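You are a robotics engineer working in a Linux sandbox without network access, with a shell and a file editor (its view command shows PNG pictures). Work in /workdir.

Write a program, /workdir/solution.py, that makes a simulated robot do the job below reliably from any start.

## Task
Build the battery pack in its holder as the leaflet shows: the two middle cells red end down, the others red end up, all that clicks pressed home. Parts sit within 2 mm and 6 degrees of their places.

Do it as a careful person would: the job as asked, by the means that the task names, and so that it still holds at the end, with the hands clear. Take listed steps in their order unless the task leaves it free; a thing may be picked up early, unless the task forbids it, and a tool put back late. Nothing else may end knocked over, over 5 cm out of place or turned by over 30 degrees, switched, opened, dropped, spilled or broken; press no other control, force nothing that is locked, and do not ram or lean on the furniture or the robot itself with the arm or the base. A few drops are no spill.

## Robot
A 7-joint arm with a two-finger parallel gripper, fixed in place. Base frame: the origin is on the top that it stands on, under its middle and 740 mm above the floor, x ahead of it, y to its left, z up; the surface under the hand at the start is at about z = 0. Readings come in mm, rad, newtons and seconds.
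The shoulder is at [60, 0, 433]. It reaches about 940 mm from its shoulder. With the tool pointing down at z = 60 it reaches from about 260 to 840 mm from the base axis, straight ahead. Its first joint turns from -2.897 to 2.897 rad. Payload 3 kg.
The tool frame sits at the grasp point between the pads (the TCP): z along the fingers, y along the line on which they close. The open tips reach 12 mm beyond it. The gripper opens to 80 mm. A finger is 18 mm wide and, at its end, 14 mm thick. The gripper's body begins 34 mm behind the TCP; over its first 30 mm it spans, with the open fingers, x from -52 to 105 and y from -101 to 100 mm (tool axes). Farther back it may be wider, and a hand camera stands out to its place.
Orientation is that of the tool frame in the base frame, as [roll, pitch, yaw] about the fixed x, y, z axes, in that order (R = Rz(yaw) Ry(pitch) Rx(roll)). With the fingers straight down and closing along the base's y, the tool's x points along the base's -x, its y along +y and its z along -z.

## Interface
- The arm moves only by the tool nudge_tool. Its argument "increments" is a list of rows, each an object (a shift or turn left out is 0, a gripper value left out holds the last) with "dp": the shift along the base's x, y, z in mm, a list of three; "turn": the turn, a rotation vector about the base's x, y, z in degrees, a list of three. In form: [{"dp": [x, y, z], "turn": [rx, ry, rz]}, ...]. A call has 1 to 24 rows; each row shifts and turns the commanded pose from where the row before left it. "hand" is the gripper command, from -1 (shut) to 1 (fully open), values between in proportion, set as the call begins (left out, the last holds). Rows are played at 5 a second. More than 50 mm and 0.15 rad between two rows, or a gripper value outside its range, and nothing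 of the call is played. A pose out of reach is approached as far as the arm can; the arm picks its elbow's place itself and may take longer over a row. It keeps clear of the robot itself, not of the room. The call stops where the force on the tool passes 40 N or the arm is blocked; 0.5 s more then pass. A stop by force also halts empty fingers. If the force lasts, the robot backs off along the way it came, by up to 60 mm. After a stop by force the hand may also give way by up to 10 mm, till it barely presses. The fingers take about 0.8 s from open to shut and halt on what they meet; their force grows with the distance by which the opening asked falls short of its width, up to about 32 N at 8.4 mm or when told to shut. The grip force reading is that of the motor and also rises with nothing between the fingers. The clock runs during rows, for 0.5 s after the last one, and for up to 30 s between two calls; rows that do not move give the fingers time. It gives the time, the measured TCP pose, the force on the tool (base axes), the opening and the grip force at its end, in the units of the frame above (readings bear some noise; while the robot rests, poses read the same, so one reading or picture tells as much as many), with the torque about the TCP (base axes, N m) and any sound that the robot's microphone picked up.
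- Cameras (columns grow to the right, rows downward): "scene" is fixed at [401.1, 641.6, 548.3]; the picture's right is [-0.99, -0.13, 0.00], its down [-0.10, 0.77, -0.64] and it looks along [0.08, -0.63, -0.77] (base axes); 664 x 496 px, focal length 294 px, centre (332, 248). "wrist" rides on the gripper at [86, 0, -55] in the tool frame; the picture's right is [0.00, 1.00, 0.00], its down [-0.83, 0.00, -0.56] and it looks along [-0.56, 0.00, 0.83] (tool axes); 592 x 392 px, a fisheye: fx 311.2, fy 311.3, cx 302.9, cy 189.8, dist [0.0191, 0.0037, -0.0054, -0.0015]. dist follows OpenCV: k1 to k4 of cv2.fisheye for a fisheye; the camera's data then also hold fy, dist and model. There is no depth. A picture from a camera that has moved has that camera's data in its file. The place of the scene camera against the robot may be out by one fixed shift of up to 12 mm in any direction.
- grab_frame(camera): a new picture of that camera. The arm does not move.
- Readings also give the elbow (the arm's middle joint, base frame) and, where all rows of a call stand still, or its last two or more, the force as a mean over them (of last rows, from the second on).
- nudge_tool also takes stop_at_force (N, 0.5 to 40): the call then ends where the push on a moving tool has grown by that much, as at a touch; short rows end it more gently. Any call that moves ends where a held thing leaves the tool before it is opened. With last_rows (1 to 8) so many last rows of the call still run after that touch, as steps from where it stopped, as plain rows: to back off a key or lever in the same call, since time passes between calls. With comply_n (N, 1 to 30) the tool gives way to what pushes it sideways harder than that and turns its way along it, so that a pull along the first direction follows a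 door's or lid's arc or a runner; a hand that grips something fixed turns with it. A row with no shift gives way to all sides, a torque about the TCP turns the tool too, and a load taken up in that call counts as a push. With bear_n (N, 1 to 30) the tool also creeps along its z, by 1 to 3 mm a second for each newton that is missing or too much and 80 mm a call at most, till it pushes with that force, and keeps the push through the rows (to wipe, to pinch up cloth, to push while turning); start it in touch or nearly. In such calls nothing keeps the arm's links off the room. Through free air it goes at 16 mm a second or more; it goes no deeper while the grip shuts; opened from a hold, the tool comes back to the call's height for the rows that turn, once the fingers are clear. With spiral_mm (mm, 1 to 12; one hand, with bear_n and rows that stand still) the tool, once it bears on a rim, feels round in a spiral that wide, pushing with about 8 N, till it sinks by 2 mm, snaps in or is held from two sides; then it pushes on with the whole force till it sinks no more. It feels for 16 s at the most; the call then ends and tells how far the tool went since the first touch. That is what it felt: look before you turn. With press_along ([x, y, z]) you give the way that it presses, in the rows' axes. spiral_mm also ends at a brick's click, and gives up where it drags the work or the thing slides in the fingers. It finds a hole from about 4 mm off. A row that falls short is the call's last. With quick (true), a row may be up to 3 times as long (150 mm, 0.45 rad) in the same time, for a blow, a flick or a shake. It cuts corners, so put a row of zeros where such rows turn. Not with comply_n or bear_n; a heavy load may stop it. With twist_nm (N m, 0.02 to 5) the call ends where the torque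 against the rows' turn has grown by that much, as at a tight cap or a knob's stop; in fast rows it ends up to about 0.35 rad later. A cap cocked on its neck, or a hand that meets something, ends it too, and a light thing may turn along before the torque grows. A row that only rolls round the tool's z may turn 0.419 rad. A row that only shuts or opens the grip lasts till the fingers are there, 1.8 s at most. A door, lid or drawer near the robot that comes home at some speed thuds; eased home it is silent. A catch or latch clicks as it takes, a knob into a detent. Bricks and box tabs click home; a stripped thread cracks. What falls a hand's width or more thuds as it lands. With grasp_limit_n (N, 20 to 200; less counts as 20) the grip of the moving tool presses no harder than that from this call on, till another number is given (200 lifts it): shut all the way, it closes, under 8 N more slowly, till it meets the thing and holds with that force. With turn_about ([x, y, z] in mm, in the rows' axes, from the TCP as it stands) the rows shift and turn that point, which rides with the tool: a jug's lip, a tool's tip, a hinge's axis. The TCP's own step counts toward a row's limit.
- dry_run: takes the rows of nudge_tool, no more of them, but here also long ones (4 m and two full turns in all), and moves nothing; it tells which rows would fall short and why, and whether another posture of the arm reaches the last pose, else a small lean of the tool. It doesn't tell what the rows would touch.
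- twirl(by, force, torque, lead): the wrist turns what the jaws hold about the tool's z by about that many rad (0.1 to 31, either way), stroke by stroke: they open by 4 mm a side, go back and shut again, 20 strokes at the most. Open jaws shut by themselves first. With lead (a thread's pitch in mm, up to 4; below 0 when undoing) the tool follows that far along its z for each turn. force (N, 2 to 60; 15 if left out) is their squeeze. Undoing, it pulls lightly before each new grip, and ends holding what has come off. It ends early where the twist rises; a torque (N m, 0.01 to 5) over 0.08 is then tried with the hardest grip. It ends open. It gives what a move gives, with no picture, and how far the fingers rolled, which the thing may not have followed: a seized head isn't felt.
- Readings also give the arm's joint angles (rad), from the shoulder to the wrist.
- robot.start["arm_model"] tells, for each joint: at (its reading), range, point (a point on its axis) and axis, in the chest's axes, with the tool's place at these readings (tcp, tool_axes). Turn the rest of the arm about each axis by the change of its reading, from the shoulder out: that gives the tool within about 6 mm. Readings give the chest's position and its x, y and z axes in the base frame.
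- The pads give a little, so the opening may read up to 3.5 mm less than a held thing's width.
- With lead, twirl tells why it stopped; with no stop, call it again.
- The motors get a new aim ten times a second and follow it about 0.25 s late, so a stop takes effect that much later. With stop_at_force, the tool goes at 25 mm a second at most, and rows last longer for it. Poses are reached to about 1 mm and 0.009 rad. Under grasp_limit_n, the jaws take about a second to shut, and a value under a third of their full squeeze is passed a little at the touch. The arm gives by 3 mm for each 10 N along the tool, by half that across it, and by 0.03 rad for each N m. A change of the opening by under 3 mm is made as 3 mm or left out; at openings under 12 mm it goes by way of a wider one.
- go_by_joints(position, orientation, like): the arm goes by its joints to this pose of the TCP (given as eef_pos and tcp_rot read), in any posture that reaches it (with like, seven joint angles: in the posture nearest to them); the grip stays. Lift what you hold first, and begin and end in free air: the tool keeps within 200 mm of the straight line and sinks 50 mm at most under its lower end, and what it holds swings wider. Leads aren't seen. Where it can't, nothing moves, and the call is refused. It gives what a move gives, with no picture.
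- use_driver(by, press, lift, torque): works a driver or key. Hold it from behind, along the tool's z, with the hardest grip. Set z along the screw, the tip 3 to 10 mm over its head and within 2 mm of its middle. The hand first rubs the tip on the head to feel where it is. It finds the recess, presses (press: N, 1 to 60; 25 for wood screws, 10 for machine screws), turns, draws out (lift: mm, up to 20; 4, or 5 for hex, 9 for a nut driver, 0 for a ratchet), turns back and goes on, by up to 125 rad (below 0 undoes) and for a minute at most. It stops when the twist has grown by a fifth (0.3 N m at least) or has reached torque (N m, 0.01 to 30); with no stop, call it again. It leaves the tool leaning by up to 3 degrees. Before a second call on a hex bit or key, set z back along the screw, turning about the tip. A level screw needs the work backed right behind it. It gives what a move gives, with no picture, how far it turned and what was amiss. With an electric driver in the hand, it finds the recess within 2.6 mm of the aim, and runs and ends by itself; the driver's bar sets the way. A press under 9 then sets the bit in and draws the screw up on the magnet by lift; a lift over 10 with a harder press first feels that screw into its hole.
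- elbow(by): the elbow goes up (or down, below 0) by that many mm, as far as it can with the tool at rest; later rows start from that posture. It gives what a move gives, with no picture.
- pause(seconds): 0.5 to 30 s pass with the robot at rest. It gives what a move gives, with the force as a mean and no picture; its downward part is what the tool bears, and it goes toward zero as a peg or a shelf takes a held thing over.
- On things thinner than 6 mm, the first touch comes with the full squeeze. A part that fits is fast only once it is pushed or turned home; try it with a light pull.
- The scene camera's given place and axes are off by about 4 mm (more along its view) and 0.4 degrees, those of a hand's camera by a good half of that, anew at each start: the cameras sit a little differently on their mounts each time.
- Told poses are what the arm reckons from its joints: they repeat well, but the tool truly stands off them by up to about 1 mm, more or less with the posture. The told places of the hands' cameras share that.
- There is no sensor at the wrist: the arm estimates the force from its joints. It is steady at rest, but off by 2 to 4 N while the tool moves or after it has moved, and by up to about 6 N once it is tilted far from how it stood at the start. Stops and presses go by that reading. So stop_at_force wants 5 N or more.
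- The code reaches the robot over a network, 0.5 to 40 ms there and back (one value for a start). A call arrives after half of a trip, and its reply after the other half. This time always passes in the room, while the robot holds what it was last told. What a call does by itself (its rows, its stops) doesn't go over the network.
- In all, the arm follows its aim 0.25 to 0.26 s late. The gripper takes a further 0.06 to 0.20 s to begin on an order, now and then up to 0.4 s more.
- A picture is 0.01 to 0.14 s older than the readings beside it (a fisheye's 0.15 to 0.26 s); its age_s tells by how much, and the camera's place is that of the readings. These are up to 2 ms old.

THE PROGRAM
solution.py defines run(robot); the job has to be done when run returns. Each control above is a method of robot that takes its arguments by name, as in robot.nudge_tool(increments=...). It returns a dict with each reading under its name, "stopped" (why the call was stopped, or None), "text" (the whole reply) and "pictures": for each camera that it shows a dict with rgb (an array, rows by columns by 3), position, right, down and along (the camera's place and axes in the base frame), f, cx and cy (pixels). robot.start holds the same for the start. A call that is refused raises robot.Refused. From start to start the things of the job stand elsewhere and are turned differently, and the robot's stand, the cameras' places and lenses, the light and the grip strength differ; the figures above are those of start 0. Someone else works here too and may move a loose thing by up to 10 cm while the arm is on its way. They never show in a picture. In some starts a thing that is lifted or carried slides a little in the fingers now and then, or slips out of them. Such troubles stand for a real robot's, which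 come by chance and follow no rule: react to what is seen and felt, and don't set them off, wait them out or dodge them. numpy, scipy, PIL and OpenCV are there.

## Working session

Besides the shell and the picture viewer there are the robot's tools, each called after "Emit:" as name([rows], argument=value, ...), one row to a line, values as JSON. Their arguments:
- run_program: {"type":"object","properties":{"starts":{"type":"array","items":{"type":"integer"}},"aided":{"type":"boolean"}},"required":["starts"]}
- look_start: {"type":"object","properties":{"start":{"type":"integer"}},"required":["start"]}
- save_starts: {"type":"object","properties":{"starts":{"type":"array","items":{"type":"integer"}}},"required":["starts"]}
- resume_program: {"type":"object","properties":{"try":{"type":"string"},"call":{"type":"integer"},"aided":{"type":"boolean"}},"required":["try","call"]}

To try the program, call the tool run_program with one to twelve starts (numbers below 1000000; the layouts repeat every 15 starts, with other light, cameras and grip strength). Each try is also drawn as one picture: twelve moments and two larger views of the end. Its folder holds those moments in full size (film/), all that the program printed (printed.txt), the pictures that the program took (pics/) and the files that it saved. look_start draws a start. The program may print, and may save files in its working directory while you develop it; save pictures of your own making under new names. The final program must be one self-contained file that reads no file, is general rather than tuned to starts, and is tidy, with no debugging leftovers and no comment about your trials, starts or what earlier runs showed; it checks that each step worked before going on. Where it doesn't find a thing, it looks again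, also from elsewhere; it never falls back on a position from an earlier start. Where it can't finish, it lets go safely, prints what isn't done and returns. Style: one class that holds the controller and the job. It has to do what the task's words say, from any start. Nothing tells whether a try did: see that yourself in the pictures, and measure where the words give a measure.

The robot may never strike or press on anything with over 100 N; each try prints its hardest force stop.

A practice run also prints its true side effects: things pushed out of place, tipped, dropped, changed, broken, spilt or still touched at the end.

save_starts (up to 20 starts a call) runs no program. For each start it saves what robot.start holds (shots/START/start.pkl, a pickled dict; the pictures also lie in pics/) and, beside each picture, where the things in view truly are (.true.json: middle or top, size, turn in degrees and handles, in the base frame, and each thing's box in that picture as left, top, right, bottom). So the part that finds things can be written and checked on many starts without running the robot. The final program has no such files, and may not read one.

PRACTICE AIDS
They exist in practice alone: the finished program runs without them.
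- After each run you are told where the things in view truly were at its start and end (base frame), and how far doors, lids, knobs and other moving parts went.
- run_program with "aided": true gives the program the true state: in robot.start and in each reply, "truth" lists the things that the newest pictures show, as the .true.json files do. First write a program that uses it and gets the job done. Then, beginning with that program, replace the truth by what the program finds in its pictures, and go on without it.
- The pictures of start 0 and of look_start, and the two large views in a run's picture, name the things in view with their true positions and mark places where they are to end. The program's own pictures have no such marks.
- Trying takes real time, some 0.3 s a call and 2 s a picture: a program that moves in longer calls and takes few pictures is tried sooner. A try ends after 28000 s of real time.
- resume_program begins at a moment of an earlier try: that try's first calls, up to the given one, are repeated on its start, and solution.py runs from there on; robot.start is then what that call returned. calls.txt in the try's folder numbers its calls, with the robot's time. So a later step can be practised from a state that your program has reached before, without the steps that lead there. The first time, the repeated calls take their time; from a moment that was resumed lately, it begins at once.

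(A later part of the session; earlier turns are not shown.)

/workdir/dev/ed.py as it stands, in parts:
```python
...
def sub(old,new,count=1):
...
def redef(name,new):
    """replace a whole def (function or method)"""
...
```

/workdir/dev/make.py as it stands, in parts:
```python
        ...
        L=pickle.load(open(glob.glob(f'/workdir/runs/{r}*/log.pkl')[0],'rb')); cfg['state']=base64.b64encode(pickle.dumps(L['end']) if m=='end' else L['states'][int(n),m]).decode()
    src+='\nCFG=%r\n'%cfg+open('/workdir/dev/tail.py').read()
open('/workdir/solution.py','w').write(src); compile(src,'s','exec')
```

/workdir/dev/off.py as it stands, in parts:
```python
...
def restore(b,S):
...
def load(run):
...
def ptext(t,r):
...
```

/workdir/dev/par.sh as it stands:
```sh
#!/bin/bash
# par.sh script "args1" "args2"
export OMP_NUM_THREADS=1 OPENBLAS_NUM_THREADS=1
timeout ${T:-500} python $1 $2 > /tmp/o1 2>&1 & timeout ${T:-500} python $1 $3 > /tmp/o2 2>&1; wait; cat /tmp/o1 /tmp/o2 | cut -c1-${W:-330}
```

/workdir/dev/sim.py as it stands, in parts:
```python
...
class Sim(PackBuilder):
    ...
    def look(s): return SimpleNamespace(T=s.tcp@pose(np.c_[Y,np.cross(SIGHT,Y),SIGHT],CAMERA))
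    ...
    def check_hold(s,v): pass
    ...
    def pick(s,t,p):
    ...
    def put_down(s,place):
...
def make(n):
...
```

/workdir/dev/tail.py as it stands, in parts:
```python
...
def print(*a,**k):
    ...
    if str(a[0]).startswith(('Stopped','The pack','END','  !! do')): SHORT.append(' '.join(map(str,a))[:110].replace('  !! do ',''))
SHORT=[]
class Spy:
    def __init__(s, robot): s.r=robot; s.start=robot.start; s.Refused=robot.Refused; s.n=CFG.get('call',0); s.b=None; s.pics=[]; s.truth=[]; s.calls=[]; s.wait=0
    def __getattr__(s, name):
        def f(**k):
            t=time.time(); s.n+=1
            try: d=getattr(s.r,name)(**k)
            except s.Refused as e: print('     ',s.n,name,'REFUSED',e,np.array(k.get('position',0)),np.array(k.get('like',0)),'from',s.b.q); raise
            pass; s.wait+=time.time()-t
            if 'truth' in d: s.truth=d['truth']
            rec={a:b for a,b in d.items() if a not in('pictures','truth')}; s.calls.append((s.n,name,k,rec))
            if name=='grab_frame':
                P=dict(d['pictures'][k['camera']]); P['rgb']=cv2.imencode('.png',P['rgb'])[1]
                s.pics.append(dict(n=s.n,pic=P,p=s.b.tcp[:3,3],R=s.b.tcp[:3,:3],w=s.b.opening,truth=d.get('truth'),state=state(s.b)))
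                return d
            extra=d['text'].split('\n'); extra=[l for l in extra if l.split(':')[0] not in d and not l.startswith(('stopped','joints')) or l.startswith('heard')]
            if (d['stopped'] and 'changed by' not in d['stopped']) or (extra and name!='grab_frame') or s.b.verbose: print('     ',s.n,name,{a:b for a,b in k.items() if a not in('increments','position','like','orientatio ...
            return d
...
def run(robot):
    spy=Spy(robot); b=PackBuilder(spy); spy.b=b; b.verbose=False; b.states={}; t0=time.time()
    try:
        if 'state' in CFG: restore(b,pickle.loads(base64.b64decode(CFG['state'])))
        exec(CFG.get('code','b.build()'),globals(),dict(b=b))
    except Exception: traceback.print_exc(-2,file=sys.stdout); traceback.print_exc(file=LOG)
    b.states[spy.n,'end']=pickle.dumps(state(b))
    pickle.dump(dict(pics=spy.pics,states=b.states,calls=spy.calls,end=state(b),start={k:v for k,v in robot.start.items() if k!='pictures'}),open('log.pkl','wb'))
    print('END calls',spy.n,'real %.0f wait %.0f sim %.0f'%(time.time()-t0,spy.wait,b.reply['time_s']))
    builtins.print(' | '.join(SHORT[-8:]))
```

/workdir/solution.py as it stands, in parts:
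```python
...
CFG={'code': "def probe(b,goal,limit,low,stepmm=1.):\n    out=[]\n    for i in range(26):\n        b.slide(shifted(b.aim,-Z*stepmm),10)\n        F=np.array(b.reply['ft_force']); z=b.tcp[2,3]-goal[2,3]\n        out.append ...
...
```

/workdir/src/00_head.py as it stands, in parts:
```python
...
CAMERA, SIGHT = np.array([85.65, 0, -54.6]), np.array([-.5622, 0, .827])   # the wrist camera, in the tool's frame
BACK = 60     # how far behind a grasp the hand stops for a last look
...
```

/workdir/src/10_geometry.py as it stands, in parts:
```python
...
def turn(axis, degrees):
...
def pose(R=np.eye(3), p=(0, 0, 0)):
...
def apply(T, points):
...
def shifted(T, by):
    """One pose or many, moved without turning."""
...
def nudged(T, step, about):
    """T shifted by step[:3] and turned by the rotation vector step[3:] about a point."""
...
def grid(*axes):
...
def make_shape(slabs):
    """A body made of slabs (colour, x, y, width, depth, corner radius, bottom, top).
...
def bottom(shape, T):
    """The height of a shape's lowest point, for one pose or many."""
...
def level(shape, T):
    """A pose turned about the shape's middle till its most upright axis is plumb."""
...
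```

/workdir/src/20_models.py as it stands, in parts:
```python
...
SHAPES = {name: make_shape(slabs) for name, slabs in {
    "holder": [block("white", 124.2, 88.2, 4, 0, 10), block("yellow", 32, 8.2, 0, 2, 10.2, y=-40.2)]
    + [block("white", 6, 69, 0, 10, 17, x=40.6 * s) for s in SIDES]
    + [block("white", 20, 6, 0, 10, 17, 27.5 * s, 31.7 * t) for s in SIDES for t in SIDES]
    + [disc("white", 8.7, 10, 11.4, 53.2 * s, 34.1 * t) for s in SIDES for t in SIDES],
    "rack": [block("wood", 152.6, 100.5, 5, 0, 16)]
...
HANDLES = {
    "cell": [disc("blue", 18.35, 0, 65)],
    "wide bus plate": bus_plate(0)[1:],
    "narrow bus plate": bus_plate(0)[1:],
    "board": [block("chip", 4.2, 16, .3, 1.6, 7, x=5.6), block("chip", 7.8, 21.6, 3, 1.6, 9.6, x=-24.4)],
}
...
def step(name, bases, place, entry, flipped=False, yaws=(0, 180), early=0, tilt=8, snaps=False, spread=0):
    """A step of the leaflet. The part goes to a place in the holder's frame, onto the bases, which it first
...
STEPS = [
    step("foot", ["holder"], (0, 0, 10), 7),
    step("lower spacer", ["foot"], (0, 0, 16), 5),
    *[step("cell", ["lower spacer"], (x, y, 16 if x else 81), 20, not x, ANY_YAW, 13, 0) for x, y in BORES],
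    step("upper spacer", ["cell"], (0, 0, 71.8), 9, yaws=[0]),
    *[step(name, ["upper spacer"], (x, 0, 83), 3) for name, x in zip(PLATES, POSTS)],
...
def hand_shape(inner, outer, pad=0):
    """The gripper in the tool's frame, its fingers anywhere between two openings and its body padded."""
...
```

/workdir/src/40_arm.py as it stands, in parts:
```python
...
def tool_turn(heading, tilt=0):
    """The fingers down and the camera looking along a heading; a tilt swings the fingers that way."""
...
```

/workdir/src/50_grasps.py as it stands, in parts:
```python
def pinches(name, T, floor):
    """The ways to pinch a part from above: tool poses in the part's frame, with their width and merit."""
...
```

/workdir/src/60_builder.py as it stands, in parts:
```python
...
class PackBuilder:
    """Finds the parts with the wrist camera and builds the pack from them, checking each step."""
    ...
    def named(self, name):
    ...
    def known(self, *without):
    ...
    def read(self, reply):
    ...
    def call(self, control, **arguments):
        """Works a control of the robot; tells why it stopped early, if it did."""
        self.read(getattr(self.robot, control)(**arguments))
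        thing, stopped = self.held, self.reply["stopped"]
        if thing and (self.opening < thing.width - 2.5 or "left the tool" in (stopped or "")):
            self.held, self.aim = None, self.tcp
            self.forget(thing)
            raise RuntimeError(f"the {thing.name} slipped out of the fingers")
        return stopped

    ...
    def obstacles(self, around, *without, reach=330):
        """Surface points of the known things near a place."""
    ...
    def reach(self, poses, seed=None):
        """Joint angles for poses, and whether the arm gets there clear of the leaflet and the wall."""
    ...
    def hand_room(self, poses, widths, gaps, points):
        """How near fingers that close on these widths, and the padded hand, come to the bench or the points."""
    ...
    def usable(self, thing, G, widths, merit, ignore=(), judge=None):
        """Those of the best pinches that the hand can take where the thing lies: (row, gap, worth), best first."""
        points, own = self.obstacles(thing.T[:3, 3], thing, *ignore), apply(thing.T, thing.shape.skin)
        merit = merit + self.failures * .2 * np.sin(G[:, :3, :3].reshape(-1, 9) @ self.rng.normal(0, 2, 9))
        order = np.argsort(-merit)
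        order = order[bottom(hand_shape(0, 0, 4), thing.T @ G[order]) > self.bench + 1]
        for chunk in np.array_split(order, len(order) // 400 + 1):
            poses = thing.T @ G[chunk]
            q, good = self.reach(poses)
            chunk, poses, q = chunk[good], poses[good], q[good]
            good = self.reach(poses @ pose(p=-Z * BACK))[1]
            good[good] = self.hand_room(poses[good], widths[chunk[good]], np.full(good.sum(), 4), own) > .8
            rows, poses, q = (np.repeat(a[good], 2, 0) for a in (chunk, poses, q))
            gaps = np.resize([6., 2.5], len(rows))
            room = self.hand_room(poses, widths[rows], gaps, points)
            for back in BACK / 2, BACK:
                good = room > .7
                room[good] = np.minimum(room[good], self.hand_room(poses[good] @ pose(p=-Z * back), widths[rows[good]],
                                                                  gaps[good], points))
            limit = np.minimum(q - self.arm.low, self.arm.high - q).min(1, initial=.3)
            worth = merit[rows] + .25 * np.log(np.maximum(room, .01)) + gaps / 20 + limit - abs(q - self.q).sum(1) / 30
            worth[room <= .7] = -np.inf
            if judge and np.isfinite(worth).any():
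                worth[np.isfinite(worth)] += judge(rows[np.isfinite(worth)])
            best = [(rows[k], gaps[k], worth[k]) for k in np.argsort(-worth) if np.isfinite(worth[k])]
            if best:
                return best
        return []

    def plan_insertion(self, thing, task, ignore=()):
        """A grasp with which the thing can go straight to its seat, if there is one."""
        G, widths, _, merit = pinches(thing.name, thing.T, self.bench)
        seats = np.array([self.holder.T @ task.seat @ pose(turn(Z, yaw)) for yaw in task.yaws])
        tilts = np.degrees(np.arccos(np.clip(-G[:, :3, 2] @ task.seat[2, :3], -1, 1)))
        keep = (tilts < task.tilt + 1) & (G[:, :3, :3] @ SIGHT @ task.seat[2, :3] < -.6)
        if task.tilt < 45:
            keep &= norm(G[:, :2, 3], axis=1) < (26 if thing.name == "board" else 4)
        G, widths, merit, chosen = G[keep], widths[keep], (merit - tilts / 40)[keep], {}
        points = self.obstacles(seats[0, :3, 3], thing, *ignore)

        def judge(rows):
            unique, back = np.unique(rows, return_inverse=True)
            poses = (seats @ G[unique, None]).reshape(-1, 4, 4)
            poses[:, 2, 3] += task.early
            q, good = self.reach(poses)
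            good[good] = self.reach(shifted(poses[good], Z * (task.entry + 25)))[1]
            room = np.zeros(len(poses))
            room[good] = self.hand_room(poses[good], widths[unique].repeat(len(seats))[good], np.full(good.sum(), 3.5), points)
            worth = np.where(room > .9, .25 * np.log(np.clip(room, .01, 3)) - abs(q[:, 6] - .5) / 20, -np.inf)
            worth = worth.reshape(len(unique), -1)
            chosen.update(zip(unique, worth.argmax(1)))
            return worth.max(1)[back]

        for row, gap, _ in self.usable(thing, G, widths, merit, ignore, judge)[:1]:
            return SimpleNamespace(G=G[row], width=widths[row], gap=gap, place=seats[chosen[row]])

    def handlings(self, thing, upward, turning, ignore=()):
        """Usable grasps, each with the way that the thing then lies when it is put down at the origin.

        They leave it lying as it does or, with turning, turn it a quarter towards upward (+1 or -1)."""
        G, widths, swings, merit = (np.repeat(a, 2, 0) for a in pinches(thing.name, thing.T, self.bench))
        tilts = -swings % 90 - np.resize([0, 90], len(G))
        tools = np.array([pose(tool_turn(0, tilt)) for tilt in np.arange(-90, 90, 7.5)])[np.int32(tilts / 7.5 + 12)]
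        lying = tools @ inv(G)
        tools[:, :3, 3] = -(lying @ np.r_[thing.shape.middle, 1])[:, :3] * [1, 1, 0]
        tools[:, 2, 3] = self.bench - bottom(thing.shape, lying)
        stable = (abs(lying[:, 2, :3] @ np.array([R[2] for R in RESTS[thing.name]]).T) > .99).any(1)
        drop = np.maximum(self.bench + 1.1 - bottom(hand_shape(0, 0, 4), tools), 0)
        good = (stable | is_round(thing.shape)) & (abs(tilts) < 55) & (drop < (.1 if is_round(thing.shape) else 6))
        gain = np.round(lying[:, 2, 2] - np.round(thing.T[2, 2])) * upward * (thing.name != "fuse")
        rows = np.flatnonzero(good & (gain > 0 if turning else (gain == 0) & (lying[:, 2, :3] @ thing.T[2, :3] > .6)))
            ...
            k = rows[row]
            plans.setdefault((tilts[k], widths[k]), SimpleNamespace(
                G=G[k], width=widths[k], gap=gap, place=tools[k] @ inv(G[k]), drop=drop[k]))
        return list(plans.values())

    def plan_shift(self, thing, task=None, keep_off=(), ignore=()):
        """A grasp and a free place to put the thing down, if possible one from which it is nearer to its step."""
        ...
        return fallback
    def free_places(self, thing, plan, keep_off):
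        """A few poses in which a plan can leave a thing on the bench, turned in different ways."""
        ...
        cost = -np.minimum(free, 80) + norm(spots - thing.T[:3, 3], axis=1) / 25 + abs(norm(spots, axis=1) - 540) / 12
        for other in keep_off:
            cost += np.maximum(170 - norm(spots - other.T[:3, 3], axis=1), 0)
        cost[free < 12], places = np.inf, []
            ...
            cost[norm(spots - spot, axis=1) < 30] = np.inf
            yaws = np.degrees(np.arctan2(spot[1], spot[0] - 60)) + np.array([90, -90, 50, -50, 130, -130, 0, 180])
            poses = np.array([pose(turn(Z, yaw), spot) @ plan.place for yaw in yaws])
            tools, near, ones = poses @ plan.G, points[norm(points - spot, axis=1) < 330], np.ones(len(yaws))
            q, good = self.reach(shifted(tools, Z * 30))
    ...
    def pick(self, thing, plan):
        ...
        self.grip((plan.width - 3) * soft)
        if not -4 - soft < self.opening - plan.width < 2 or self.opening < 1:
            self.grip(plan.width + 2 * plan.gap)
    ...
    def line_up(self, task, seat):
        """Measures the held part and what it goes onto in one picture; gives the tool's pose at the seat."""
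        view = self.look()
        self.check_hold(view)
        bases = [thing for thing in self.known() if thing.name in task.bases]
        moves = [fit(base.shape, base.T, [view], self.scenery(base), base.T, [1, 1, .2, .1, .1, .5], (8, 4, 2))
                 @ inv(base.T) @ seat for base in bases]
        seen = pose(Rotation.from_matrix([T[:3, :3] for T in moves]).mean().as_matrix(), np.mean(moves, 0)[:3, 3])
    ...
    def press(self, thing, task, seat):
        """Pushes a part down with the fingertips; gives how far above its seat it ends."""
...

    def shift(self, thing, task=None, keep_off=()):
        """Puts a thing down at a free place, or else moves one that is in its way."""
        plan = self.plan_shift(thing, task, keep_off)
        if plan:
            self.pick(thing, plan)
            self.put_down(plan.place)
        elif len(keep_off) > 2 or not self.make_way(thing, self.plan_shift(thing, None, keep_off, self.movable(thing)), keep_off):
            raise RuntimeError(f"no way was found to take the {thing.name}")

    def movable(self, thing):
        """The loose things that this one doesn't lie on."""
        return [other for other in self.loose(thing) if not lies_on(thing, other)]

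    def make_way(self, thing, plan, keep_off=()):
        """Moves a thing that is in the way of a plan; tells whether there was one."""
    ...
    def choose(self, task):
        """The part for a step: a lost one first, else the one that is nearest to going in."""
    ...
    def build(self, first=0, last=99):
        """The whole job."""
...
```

View /tmp/a.png

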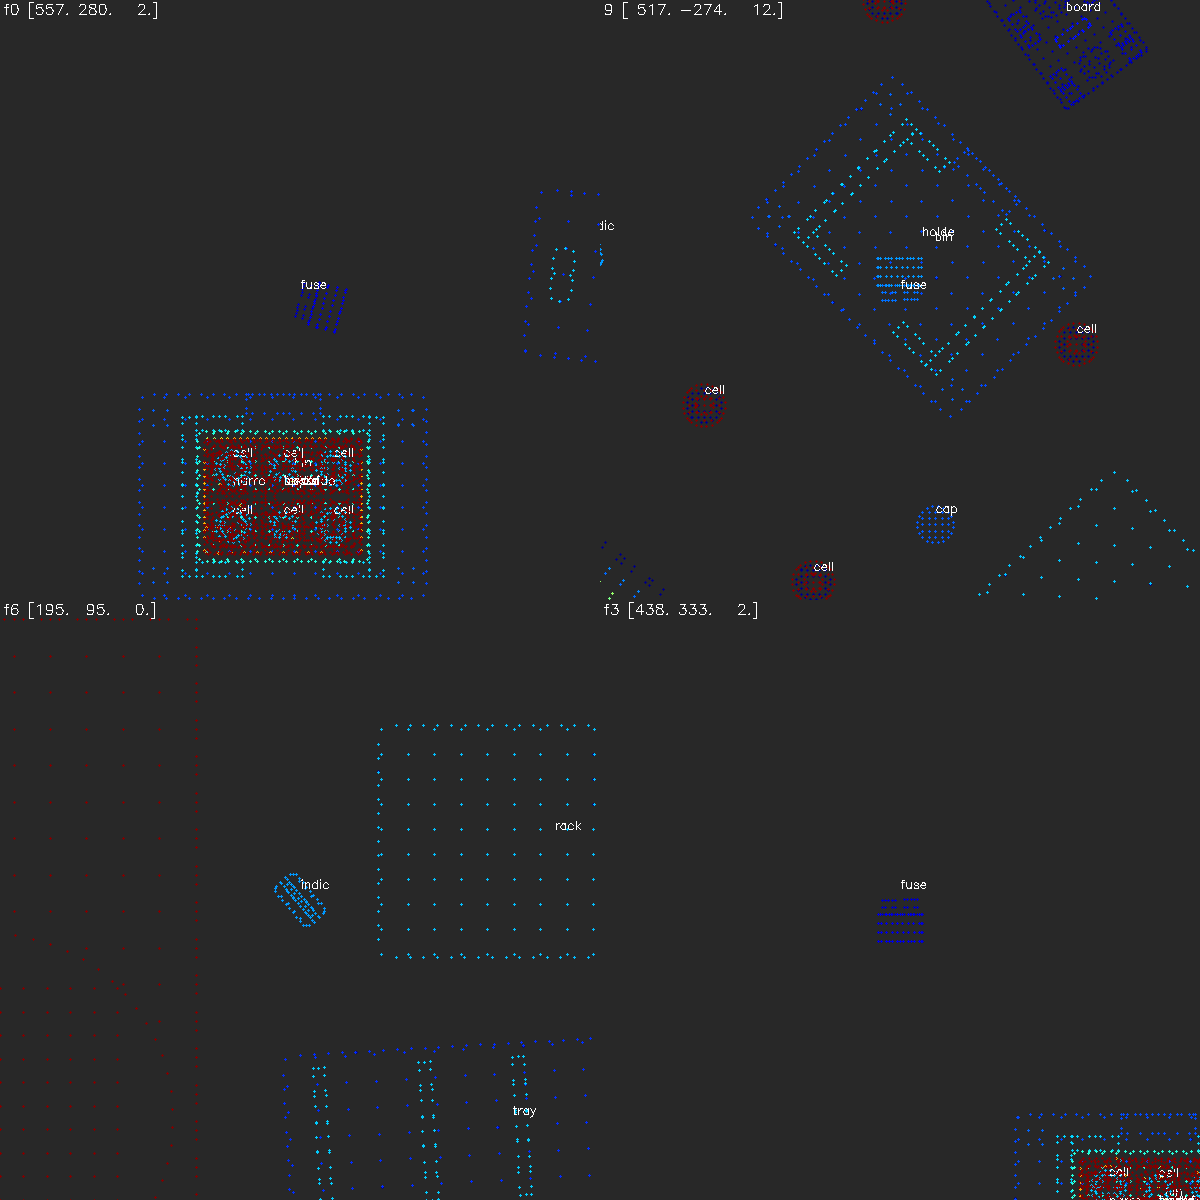

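```bash
cd /workdir; cat > /tmp/t.py <<'E'
import sys; sys.argv=['x']
exec(open('/workdir/dev/sim.py').read())
b=make(3); restore(b,pickle.load(open('/tmp/fail3.pkl','rb'))); t=b.named('fuse')[0]; task=STEPS[13]
print(t.T,b.bench,b.holder.T)
G,w,sw,m=pinches('fuse',t.T,b.bench)
tilts=np.degrees(np.arccos(np.clip(-G[:,:3,2]@task.seat[2,:3],-1,1))); keep=(tilts<62)&(G[:,:3,:3]@SIGHT@task.seat[2,:3]<-.6)
print(len(G),keep.sum(),np.unique(tilts[keep].round()))
u=b.usable(t,G[keep],w[keep],m[keep]); print(len(u))
seats=np.array([b.holder.T@task.seat@pose(turn(Z,y)) for y in task.yaws]); pts=b.obstacles(seats[0,:3,3],t)
for r,g,_ in u[:6]:
    P=seats@G[keep][r]; print(G[keep][r][:3,3],b.reach(P)[1],b.hand_room(P,np.full(2,19.),np.full(2,3.5),pts),[ (o.name,b.hand_room(P,np.full(2,19.),np.full(2,3.5),apply(o.T,o.shape.skin)).round(1)) for o in b.known(t) if b.hand_room(P,np.full(2,19.),np.full(2,3.5),apply(o.T,o.shape.skin)).min()<2])
print(b.plan_insertion(t,task))
E
timeout 200 python /tmp/t.py
```

```text
[[ -0.    -1.     0.01 438.05]
 [  0.    -0.01  -1.   332.72]
 [  1.    -0.     0.     2.4 ]
 [  0.     0.     0.     1.  ]] 0.07065805617903252 [[ -1.    -0.    -0.   550.08]
 [  0.    -1.    -0.   195.62]
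 [ -0.    -0.     1.     0.07]
 [  0.     0.     0.     1.  ]]
396 11 [38. 45. 52. 60.]
0
None
```

```bash
cd /workdir; cat >> /tmp/t.py <<'E'
here=t.T
for plan in b.handlings(t,1,False)[:6]:
    print(ptext(t,plan),plan.drop, plan.place[2,:3])
    for place in b.free_places(t,plan,()):
        t.T=place; r=b.plan_insertion(t,task); print('   ',place[:3,3].round(1),'blades->',(-place[:2,2]).round(1),ptext(t,r)); t.T=here
    break
t.T=here; P=t.T@G[keep]; print(b.reach(P), b.reach(P@pose(p=-Z*BACK))[1], bottom(hand_shape(0,0,4),P),b.hand_room(P,w[keep],np.full(len(P),4),apply(t.T,t.shape.skin)))
E
timeout 200 python /tmp/t.py | tail -26
```

```text
 [  0.    -1.    -0.   195.62]
 [ -0.    -0.     1.     0.07]
 [  0.     0.     0.     1.  ]]
396 11 [38. 45. 52. 60.]
0
None
w19 g6 [11. -0. 12.] tilt 0 cam +0 0.0 [ 1. -0.  0.]
    [444.  316.8   2.5] blades-> [ 0.7 -0.8] NONE
    [432.3 330.5   2.5] blades-> [-0.7  0.8] NONE
    [447.1 322.2   2.5] blades-> [ 1.  -0.2] NONE
    [438.  332.7   2.5] blades-> [-0.  1.] w19 g6 [14. -0. 14.] tilt 30 cam -30
    [429.2 325.2   2.5] blades-> [-1.   0.2] NONE
    [445.  329.6   2.5] blades-> [0.8 0.7] NONE
    [431.3 317.8   2.5] blades-> [-0.8 -0.7] w19 g6 [14. -0. 17.] tilt 30 cam -30
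    [412.6 349.4   2.5] blades-> [ 0.7 -0.7] NONE
(array([[ 0.46,  0.84,  0.04,  2.18,  1.96,  0.84, -3.01],
       [ 0.46,  0.84,  0.04,  2.18,  1.96,  0.84, -3.01],
       [ 0.53,  0.81,  0.03,  2.17,  1.97,  0.69, -2.95],
       [ 0.53,  0.81,  0.03,  2.17,  1.97,  0.69, -2.95],
       [ 0.53,  0.82,  0.03,  2.17,  1.97,  0.69, -2.95],
       [ 0.59,  0.8 ,  0.03,  2.15,  1.94,  0.54, -2.86],
       [ 0.59,  0.8 ,  0.03,  2.15,  1.94,  0.54, -2.86],
       [ 0.59,  0.8 ,  0.03,  2.15,  1.94,  0.54, -2.87],
       [ 0.65,  0.8 ,  0.04,  2.13,  1.88,  0.4 , -2.74],
       [ 0.65,  0.8 ,  0.04,  2.12,  1.88,  0.4 , -2.74],
       [ 0.65,  0.8 ,  0.04,  2.13,  1.88,  0.4 , -2.75]]), array([False, False, False, False, False, False, False, False, False, False, False])) [ True  True  True  True  True  True  True  True  True  True  True] [-37.19 -37.7  -21.72 -22.42 -22.56  -7.36  -7.85  -7.85   1.63   1.27   1.27] [-74.53 -75.55 -43.58 -44.99 -45.26 -14.87 -15.83 -15.83   1.5    1.5    1.5 ]
```

```bash
cd /workdir; cat >> src/50_grasps.py <<'E'


def corner_pinches(name, T, floor):
    """The like for pinches from any side, at whatever sticks out. The part may turn as the fingers close."""
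    shape, flat, found = SHAPES[name], level(SHAPES[name], T), []
    points = apply(flat, (make_shape(HANDLES[name][-1:]) if name in HANDLES else shape).skin)
    for heading, tilt, depth in grid(range(0, 360, 15), np.arange(-30, 53, 7.5), (3.4, 6, 10)):
        R = tool_turn(heading, tilt)
        local = points @ turn(Z, heading)
        tip = turn(Z, heading) @ (local.min(0) + local.max(0)) / 2
        tip[2] = max(points[:, 2].max() - depth, floor + 1.2) + 9 * abs(R[2, 0])
        width = np.ptp(local[:, 1])
        if width < 70:
            found.append((inv(flat) @ pose(R, tip - 12.3 * R[:, 2]), width, -tilt, depth / 10 - width / 8 + R[2, 2] ** 2))
    return [np.array(column) for column in zip(*found)] or pinches(name, T, floor)
E
cat > /tmp/e.py <<'E'
exec(open('/workdir/dev/ed.py').read())
sub("def handlings(self, thing, upward, turning, ignore=()):","def handlings(self, thing, upward, turning, ignore=(), ways=pinches):")
sub("for a in pinches(thing.name, thing.T, self.bench))","for a in ways(thing.name, thing.T, self.bench))")
sub("G=G[k], width=widths[k], gap=gap, place=tools[k] @ inv(G[k]), drop=drop[k]))","G=G[k], width=widths[k], gap=gap, place=tools[k] @ inv(G[k]), drop=drop[k], square=ways is pinches))")
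sub("gap=gap, place=seats[chosen[row]])","gap=gap, place=seats[chosen[row]], square=True)")
redef('plan_shift','''
    def plan_shift(self, thing, task=None, keep_off=(), ignore=(), ways=pinches):
        """A grasp and a free place to put the thing down, if possible one from which it is nearer to its step."""
        upward, fallback = task.seat[2, 2] if task else 0, None
        for turning in True, False:
            for plan in self.handlings(thing, upward, turning, ignore, ways)[:6]:
                for place in self.free_places(thing, plan, keep_off):
                    found = SimpleNamespace(**{**vars(plan), "place": shifted(place, Z * plan.drop)})
                    fallback = fallback or found
                    if not task or all(self.helps(thing, task, nudged(place, np.r_[0, 0, 0, Z * error], place[:3, 3]))
                                       for error in (-.12, .12)):
                        return found
        return fallback

    def helps(self, thing, task, T):
        """Whether a thing that lay in this pose could go in, or be turned further for its step."""
        here, thing.T = thing.T, T
        plan = self.plan_insertion(thing, task) or self.handlings(thing, task.seat[2, 2], True)
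        thing.T = here
        return bool(plan)
''')
sub("if not -4 - soft < self.opening - plan.width < 2 or self.opening < 1:","if not max(plan.width - 4 - soft if plan.square else .3 * plan.width, 1) < self.opening < plan.width + 2:")
sub("(self.opening < thing.width - 2.5 or","(self.opening < .3 * thing.width or")
sub('''        view = self.look()
        self.check_hold(view)
''','''        view = self.look()
        self.check_hold(view)
        if abs(self.opening - self.held.width) > 2.5:
            raise RuntimeError(f"the {self.held.name} has turned in the fingers")
''')
redef('shift','''
    def shift(self, thing, task=None, keep_off=()):
        """Puts a thing down at a free place, or else moves one that is in its way."""
        for ways in pinches, corner_pinches:
            plan = self.plan_shift(thing, task if ways is pinches else None, keep_off, (), ways)
            if plan:
                self.pick(thing, plan)
                return self.put_down(plan.place)
            if len(keep_off) < 3 and self.make_way(
                    thing, self.plan_shift(thing, None, keep_off, self.movable(thing), ways), keep_off):
                return
        raise RuntimeError(f"no way was found to take the {thing.name}")
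''')
E
python /tmp/e.py; T=570 dev/par.sh dev/sim.py "0 3 15 16 17 18 19" "6 9 20 21 22 23 24"
```

```text
0 lifts 27 70s board cell cell cell cell cell insulati fuse sleeve
3 lifts 35 75s fuse board cell cell cell cell cell insulati fuse fuse fuse fuse fuse fuse fuse fuse !!the fuse is not in its place sleeve sleeve
15 lifts 28 70s cell cell cell cell cell upper_sp fuse indicato sleeve lid
16 lifts 30 89s cell cell cell cell cell cell sleeve wide_bus board fuse sleeve sleeve
17 lifts 29 83s cell cell cell cell cell narrow_b insulati fuse lid sleeve sleeve
18 lifts 28 75s fuse cell cell cell cell cell fuse sleeve indicato sleeve
19 lifts 31 106s fuse cell cell cell cell cell cell narrow_b board indicato sleeve lid cap
6 lifts 32 93s fuse board cell cell cell cell cell cell cell upper_sp insulati indicato sleeve sleeve
9 lifts 28 70s fuse cell cell cell cell wide_bus narrow_b lid sleeve sleeve
20 lifts 38 226s fuse cell cell cell cell cell cell cell cell !!the cell is not in its place cell cell cell cell cell cell cell cell !!the cell is not in its place cell cell board fuse sleeve
21 lifts 31 98s cell lower_sp cell cell cell cell cell cell upper_sp wide_bus board fuse sleeve
```

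```bash
cd /workdir; T=400 dev/par.sh dev/sim.py "3 v" "20 v" | grep -v "pick \(foot\|lower\|upper\|wide\|narrow\|insul\|indic\|lid\|cap\|sleeve\)" | cut -c1-150 | awk 'NR>12' | head -48
```

```text
  pick cell [438. 324.   0.] w18 g6 [ 0. -0. 68.] tilt 0 cam +0 -> [528. 183.  16.] [-0. -0.  1.]
  pick board [262. 276.   0.] w22 g6 [-21.  -0.  16.] tilt 0 cam -0 -> [550. 195.  89.] [-0. -0.  1.]
  pick fuse [502.  11.   2.] w19 g6 [11. -0. 12.] tilt 0 cam +0 -> [438. 333.   2.] [ 1. -0.  0.]
  pick fuse [438. 333.   2.] w19 g6 [11. -0. 12.] tilt 0 cam +0 -> [438. 333.   2.] [ 1. -0.  0.]
  pick fuse [438. 333.   2.] w19 g6 [11. -0. 12.] tilt 0 cam +0 -> [438. 333.   2.] [ 1. -0.  0.]
  pick fuse [438. 333.   2.] w19 g6 [11. -0. 12.] tilt 0 cam +0 -> [438. 333.   2.] [ 1. -0.  0.]
  pick fuse [438. 333.   2.] w19 g6 [11. -0. 12.] tilt 0 cam +0 -> [438. 333.   2.] [ 1. -0.  0.]
  pick fuse [438. 333.   2.] w19 g6 [11. -0. 12.] tilt 0 cam +0 -> [438. 333.   2.] [ 1. -0.  0.]
  pick fuse [438. 333.   2.] w19 g6 [11. -0. 12.] tilt 0 cam +0 -> [438. 333.   2.] [ 1. -0.  0.]
  pick fuse [438. 333.   2.] w19 g6 [11. -0. 12.] tilt 0 cam +0 -> [438. 333.   2.] [ 1. -0.  0.]
3 lifts 35 85s fuse board cell cell cell cell cell insulati fuse fuse fuse fuse fuse fuse fuse fuse !!the fuse is not in its place sleeve sleeve
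  pick fuse [ 527. -115.   19.] w19 g6 [11. -0. 12.] tilt 0 cam +0 -> [ 513. -289.    2.] [ 1. -0.  0.]
  pick cell [ 382. -217.   -0.] w18 g6 [ 0. -0. 57.] tilt 0 cam -0 -> [ 374. -250.   -0.] [ 0. -0.  1.]
  pick cell [ 374. -250.    0.] w18 g6 [ 0. -0. 57.] tilt 0 cam +0 -> [ 374. -250.   -0.] [ 0. -0.  1.]
  pick cell [ 374. -250.    0.] w18 g6 [ 0. -0. 57.] tilt 0 cam +0 -> [ 374. -250.   -0.] [ 0. -0.  1.]
  pick cell [ 374. -250.    0.] w18 g6 [ 0. -0. 57.] tilt 0 cam +0 -> [ 374. -250.   -0.] [ 0. -0.  1.]
  pick cell [ 374. -250.    0.] w18 g6 [ 0. -0. 57.] tilt 0 cam +0 -> [ 374. -250.   -0.] [ 0. -0.  1.]
  pick cell [ 374. -250.    0.] w18 g6 [ 0. -0. 57.] tilt 0 cam +0 -> [ 374. -250.   -0.] [ 0. -0.  1.]
  pick cell [ 374. -250.    0.] w18 g6 [ 0. -0. 57.] tilt 0 cam +0 -> [ 374. -250.   -0.] [ 0. -0.  1.]
  pick cell [ 374. -250.    0.] w18 g6 [ 0. -0. 57.] tilt 0 cam +0 -> [ 374. -250.   -0.] [ 0. -0.  1.]
  pick cell [387.  47.  -0.] w18 g6 [-0.  0. 52.] tilt 0 cam -0 -> [ 374. -250.   -0.] [-0.  0.  1.]
  pick cell [ 374. -250.    0.] w18 g6 [-0.  0. 57.] tilt 0 cam +0 -> [ 374. -250.   -0.] [-0.  0.  1.]
  pick cell [ 374. -250.    0.] w18 g6 [-0.  0. 57.] tilt 0 cam +0 -> [ 374. -250.   -0.] [-0.  0.  1.]
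  pick cell [ 374. -250.    0.] w18 g6 [-0.  0. 57.] tilt 0 cam +0 -> [ 374. -250.   -0.] [-0.  0.  1.]
  pick cell [ 374. -250.    0.] w18 g6 [-0.  0. 57.] tilt 0 cam +0 -> [ 374. -250.   -0.] [-0.  0.  1.]
  pick cell [ 374. -250.    0.] w18 g6 [-0.  0. 57.] tilt 0 cam +0 -> [ 374. -250.   -0.] [-0.  0.  1.]
  pick cell [ 374. -250.    0.] w18 g6 [-0.  0. 57.] tilt 0 cam +0 -> [ 374. -250.   -0.] [-0.  0.  1.]
  pick cell [ 374. -250.    0.] w18 g6 [-0.  0. 57.] tilt 0 cam +0 -> [ 374. -250.   -0.] [-0.  0.  1.]
  pick cell [738. -70.   4.] w18 g6 [ 0. -0. 57.] tilt 0 cam -0 -> [571. -93.  16.] [-0.  0.  1.]
  pick cell [ 716. -273.   -0.] w18 g6 [-0.  0. 68.] tilt 0 cam -0 -> [ 571. -117.   16.] [ 0. -0.  1.]
  pick cell [293.  42.  -0.] w18 g6 [ 1. -5. 50.] tilt 15 cam +15 -> [ 374. -250.   -0.] [-0.  0.  1.]
  pick cell [ 374. -250.    0.] w18 g6 [-0.  0. 57.] tilt 0 cam -0 -> [527. -93.  16.] [ 0. -0.  1.]
  pick cell [ 850. -188.   -0.] w18 g6 [ 2. -4. 50.] tilt 15 cam -15 -> [ 678. -233.   -0.] [ 0. -0.  1.]
  pick cell [ 678. -233.    0.] w18 g6 [ 0. -0. 68.] tilt 0 cam +0 -> [ 527. -117.   16.] [-0.  0.  1.]
  pick board [884.  62.  -0.] w8 g6 [-24.   5.  17.] tilt 23 cam -23 -> [ 406. -233.   -0.] [0. 0. 1.]
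  pick board [ 406. -233.    0.] w22 g6 [-21.  -0.  16.] tilt 0 cam -0 -> [ 549. -105.   89.] [-0.  0.  1.]
  pick fuse [ 513. -289.    2.] w19 g6 [11. -0. 12.] tilt 0 cam +0 -> [ 494. -246.    2.] [ 1. -0.  0.]
  pick fuse [ 494. -246.    2.] w19 g6 [14. -0. 17.] tilt 30 cam -30 -> [ 574. -105.   92.] [ 0. -0.  1.]
20 lifts 38 247s fuse cell cell cell cell cell cell cell cell !!the cell is not in its place cell cell cell cell cell cell cell cell !!the cell is not
```

```bash
cd /workdir; cat > /tmp/t.py <<'E'
import sys; sys.argv=['x']
exec(open('/workdir/dev/sim.py').read())
b=make(3); restore(b,pickle.load(open('/tmp/fail3.pkl','rb'))); t=b.named('fuse')[0]; task=STEPS[13]
print(b.arm.low,b.arm.high)
here=t.T
for e in (-.12,-.05,0,.05,.12):
  for dz in (0,.07):
    t.T=shifted(nudged(here,np.r_[0,0,0,Z*e],here[:3,3]),Z*dz); r=b.plan_insertion(t,task); print(e,dz,ptext(t,r),b.reach((t.T@r.G)[None]) if r else '')
b=make(20); restore(b,pickle.load(open('/tmp/fail20.pkl','rb'))); task=STEPS[3]; t=b.choose(task); print(t.T[:3,3],b.bench)
here=t.T
for e in (-.12,0,.12):
    t.T=nudged(here,np.r_[0,0,0,Z*e],here[:3,3]); print([ptext(t,p) for p in b.handlings(t,-1,True)][:3])
t.T=here
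for p in b.handlings(t,-1,True)[:3]: print(ptext(t,p),p.place[2,:3],len(b.free_places(t,p,())))
E
timeout 200 python /tmp/t.py | tail -26
```

```text
[-2.8  -1.67 -2.8   0.52 -2.8  -0.52 -3.59] [2.81 1.68 2.81 2.99 2.81 3.07 2.03]
-0.12 0 w19 g6 [14. -0. 17.] tilt 30 cam -30 (array([[ 0.18,  0.99,  0.2 ,  2.26, -0.83, -0.43, -0.37]]), array([ True]))
-0.12 0.07 w19 g6 [14. -0. 17.] tilt 30 cam -30 (array([[ 0.18,  0.99,  0.2 ,  2.26, -0.83, -0.43, -0.37]]), array([ True]))
-0.05 0 NONE 
-0.05 0.07 w19 g6 [14. -0. 14.] tilt 30 cam -30 (array([[ 0.03,  1.01,  0.34,  2.27, -0.74, -0.33, -0.6 ]]), array([ True]))
0 0 NONE 
0 0.07 w19 g6 [14. -0. 14.] tilt 30 cam -30 (array([[ 0.65,  0.8 ,  0.04,  2.13,  1.88,  0.4 , -2.74]]), array([ True]))
0.05 0 NONE 
0.05 0.07 w19 g6 [14. -0. 14.] tilt 30 cam -30 (array([[ 0.65,  0.8 ,  0.04,  2.13,  1.81,  0.41, -2.73]]), array([ True]))
0.12 0 NONE 
0.12 0.07 w19 g6 [14. -0. 14.] tilt 30 cam -30 (array([[ 0.64,  0.8 ,  0.04,  2.12,  1.72,  0.42, -2.71]]), array([ True]))
[ 373.67 -249.56    0.1 ] -0.2784263156938337
['w18 g6 [ 4.  7. 37.] tilt 60 cam +60', 'w18 g6 [ 8.  5. 42.] tilt 45 cam -45', 'w18 g6 [10.  6. 47.] tilt 38 cam -38']
['w18 g6 [ 6.  6. 37.] tilt 60 cam +60', 'w18 g6 [ 8.  5. 42.] tilt 45 cam -45', 'w18 g6 [11.  3. 47.] tilt 38 cam -38']
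['w18 g6 [ 6.  6. 37.] tilt 60 cam +60', 'w18 g6 [ 9.  2. 42.] tilt 45 cam -45', 'w18 g6 [11.  3. 47.] tilt 38 cam -38']
w18 g6 [ 6.  6. 37.] tilt 60 cam +60 [0.71 0.71 0.  ] 8
w18 g6 [ 8.  5. 42.] tilt 45 cam -45 [ 0.87  0.5  -0.  ] 8
w18 g6 [11.  3. 47.] tilt 38 cam -38 [ 0.97  0.26 -0.  ] 6
```

```bash
cd /workdir; cat > /tmp/e.py <<'E'
exec(open('/workdir/dev/ed.py').read())
redef('plan_shift','''
    def plan_shift(self, thing, task=None, keep_off=(), ignore=(), ways=pinches):
        """A grasp and a free place to put the thing down, if possible one from which it is nearer to its step."""
        for turning in True, False:
            fallback = None
            for plan in self.handlings(thing, task.seat[2, 2] if task else 0, turning, ignore, ways)[:6]:
                for place in self.free_places(thing, plan, keep_off):
                    found = SimpleNamespace(**{**vars(plan), "place": shifted(place, Z * plan.drop)})
                    fallback = fallback or found
                    if not task or all(self.helps(thing, task, nudged(place, [0, 0, -.3, 0, 0, error], place[:3, 3]))
                                       for error in (-.12, .12)):
                        return found
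            if fallback:
                return fallback
''')
sub('''        for other in keep_off:
            cost +=''','''        cost += self.rng.uniform(0, 8, len(spots))
        for other in keep_off:
            cost +=''')
sub('''np.array([90, -90, 50, -50, 130, -130, 0, 180])
''','''np.array([90, -90, 50, -50, 130, -130, 0, 180])
            yaws += self.rng.uniform(-10, 10)
''')
sub('''            limit = np.minimum(q - self.arm.low, self.arm.high - q).min(1, initial=.3)
''','''            limit = np.minimum(q - self.arm.low, self.arm.high - q).min(1, initial=.3) - np.maximum(abs(q[:, 4]) - 1.2, 0) / 2
''')
E
python /tmp/e.py; T=570 dev/par.sh dev/sim.py "3 20 22 23 24" "25 26 27 28 29"
```

```text
3 lifts 28 80s fuse board cell cell cell cell cell insulati sleeve sleeve
20 lifts 29 98s fuse cell cell cell cell cell cell cell board fuse sleeve
22 lifts 31 105s cell cell cell cell cell cell cell wide_bus narrow_b fuse indicato sleeve sleeve
23 lifts 30 136s fuse !!no way was found to take the foot lower_sp cell cell cell cell cell cell cell cell cell !!no way was found to take the wide bus plate fuse sleeve SHORT[234.  51.  44.] SHORT[224.  53.  21.] SHORT[222.  53.  16.] SHORT[222.  53.  16.] SHORT[222.  53.  41.] cap
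24 lifts 32 102s cell lower_sp cell cell cell cell cell cell sleeve board fuse sleeve sleeve lid
25 lifts 29 96s lower_sp cell cell cell cell cell cell cell board fuse sleeve TIGHT(-3,1)
26 lifts 30 94s foot cell cell cell cell cell narrow_b board sleeve fuse indicato sleeve
27 lifts 27 77s fuse cell cell cell cell insulati indicato sleeve lid
28 lifts 29 94s cell cell cell cell cell cell cell fuse sleeve sleeve lid
29 lifts 29 102s cell cell cell cell cell cell cell narrow_b lid sleeve cap
```

```bash
cd /workdir; python - <<'E'
s=open('/workdir/dev/tail.py').read()
s=s.replace("t=time.time(); s.n+=1\n","t=time.time(); s.n+=1\n            if s.n>CFG.get('call',0)+int(CFG.get('cap',1900)) or t-T0>int(CFG.get('secs',5400)): raise KeyboardInterrupt\n").replace("SHORT=[]\n","SHORT=[]; T0=time.time()\n").replace("except Exception: traceback","except (Exception,KeyboardInterrupt): traceback")
open('/workdir/dev/tail.py','w').write(s)
E
cat > dev/x2.py <<'E'
old=PackBuilder.settle
def settle(b,thing,task,old=old):
    ok=old(b,thing,task)
    if ok and task.name in('foot','lower spacer','upper spacer','wide bus plate','insulating plate','board'):
        b.press(thing,SimpleNamespace(**{**vars(task),'snaps':True}),thing.T)
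    return ok
PackBuilder.settle=settle
b.build()
E
python dev/make.py code=dev/x2.py
```

```text
(no output)
```

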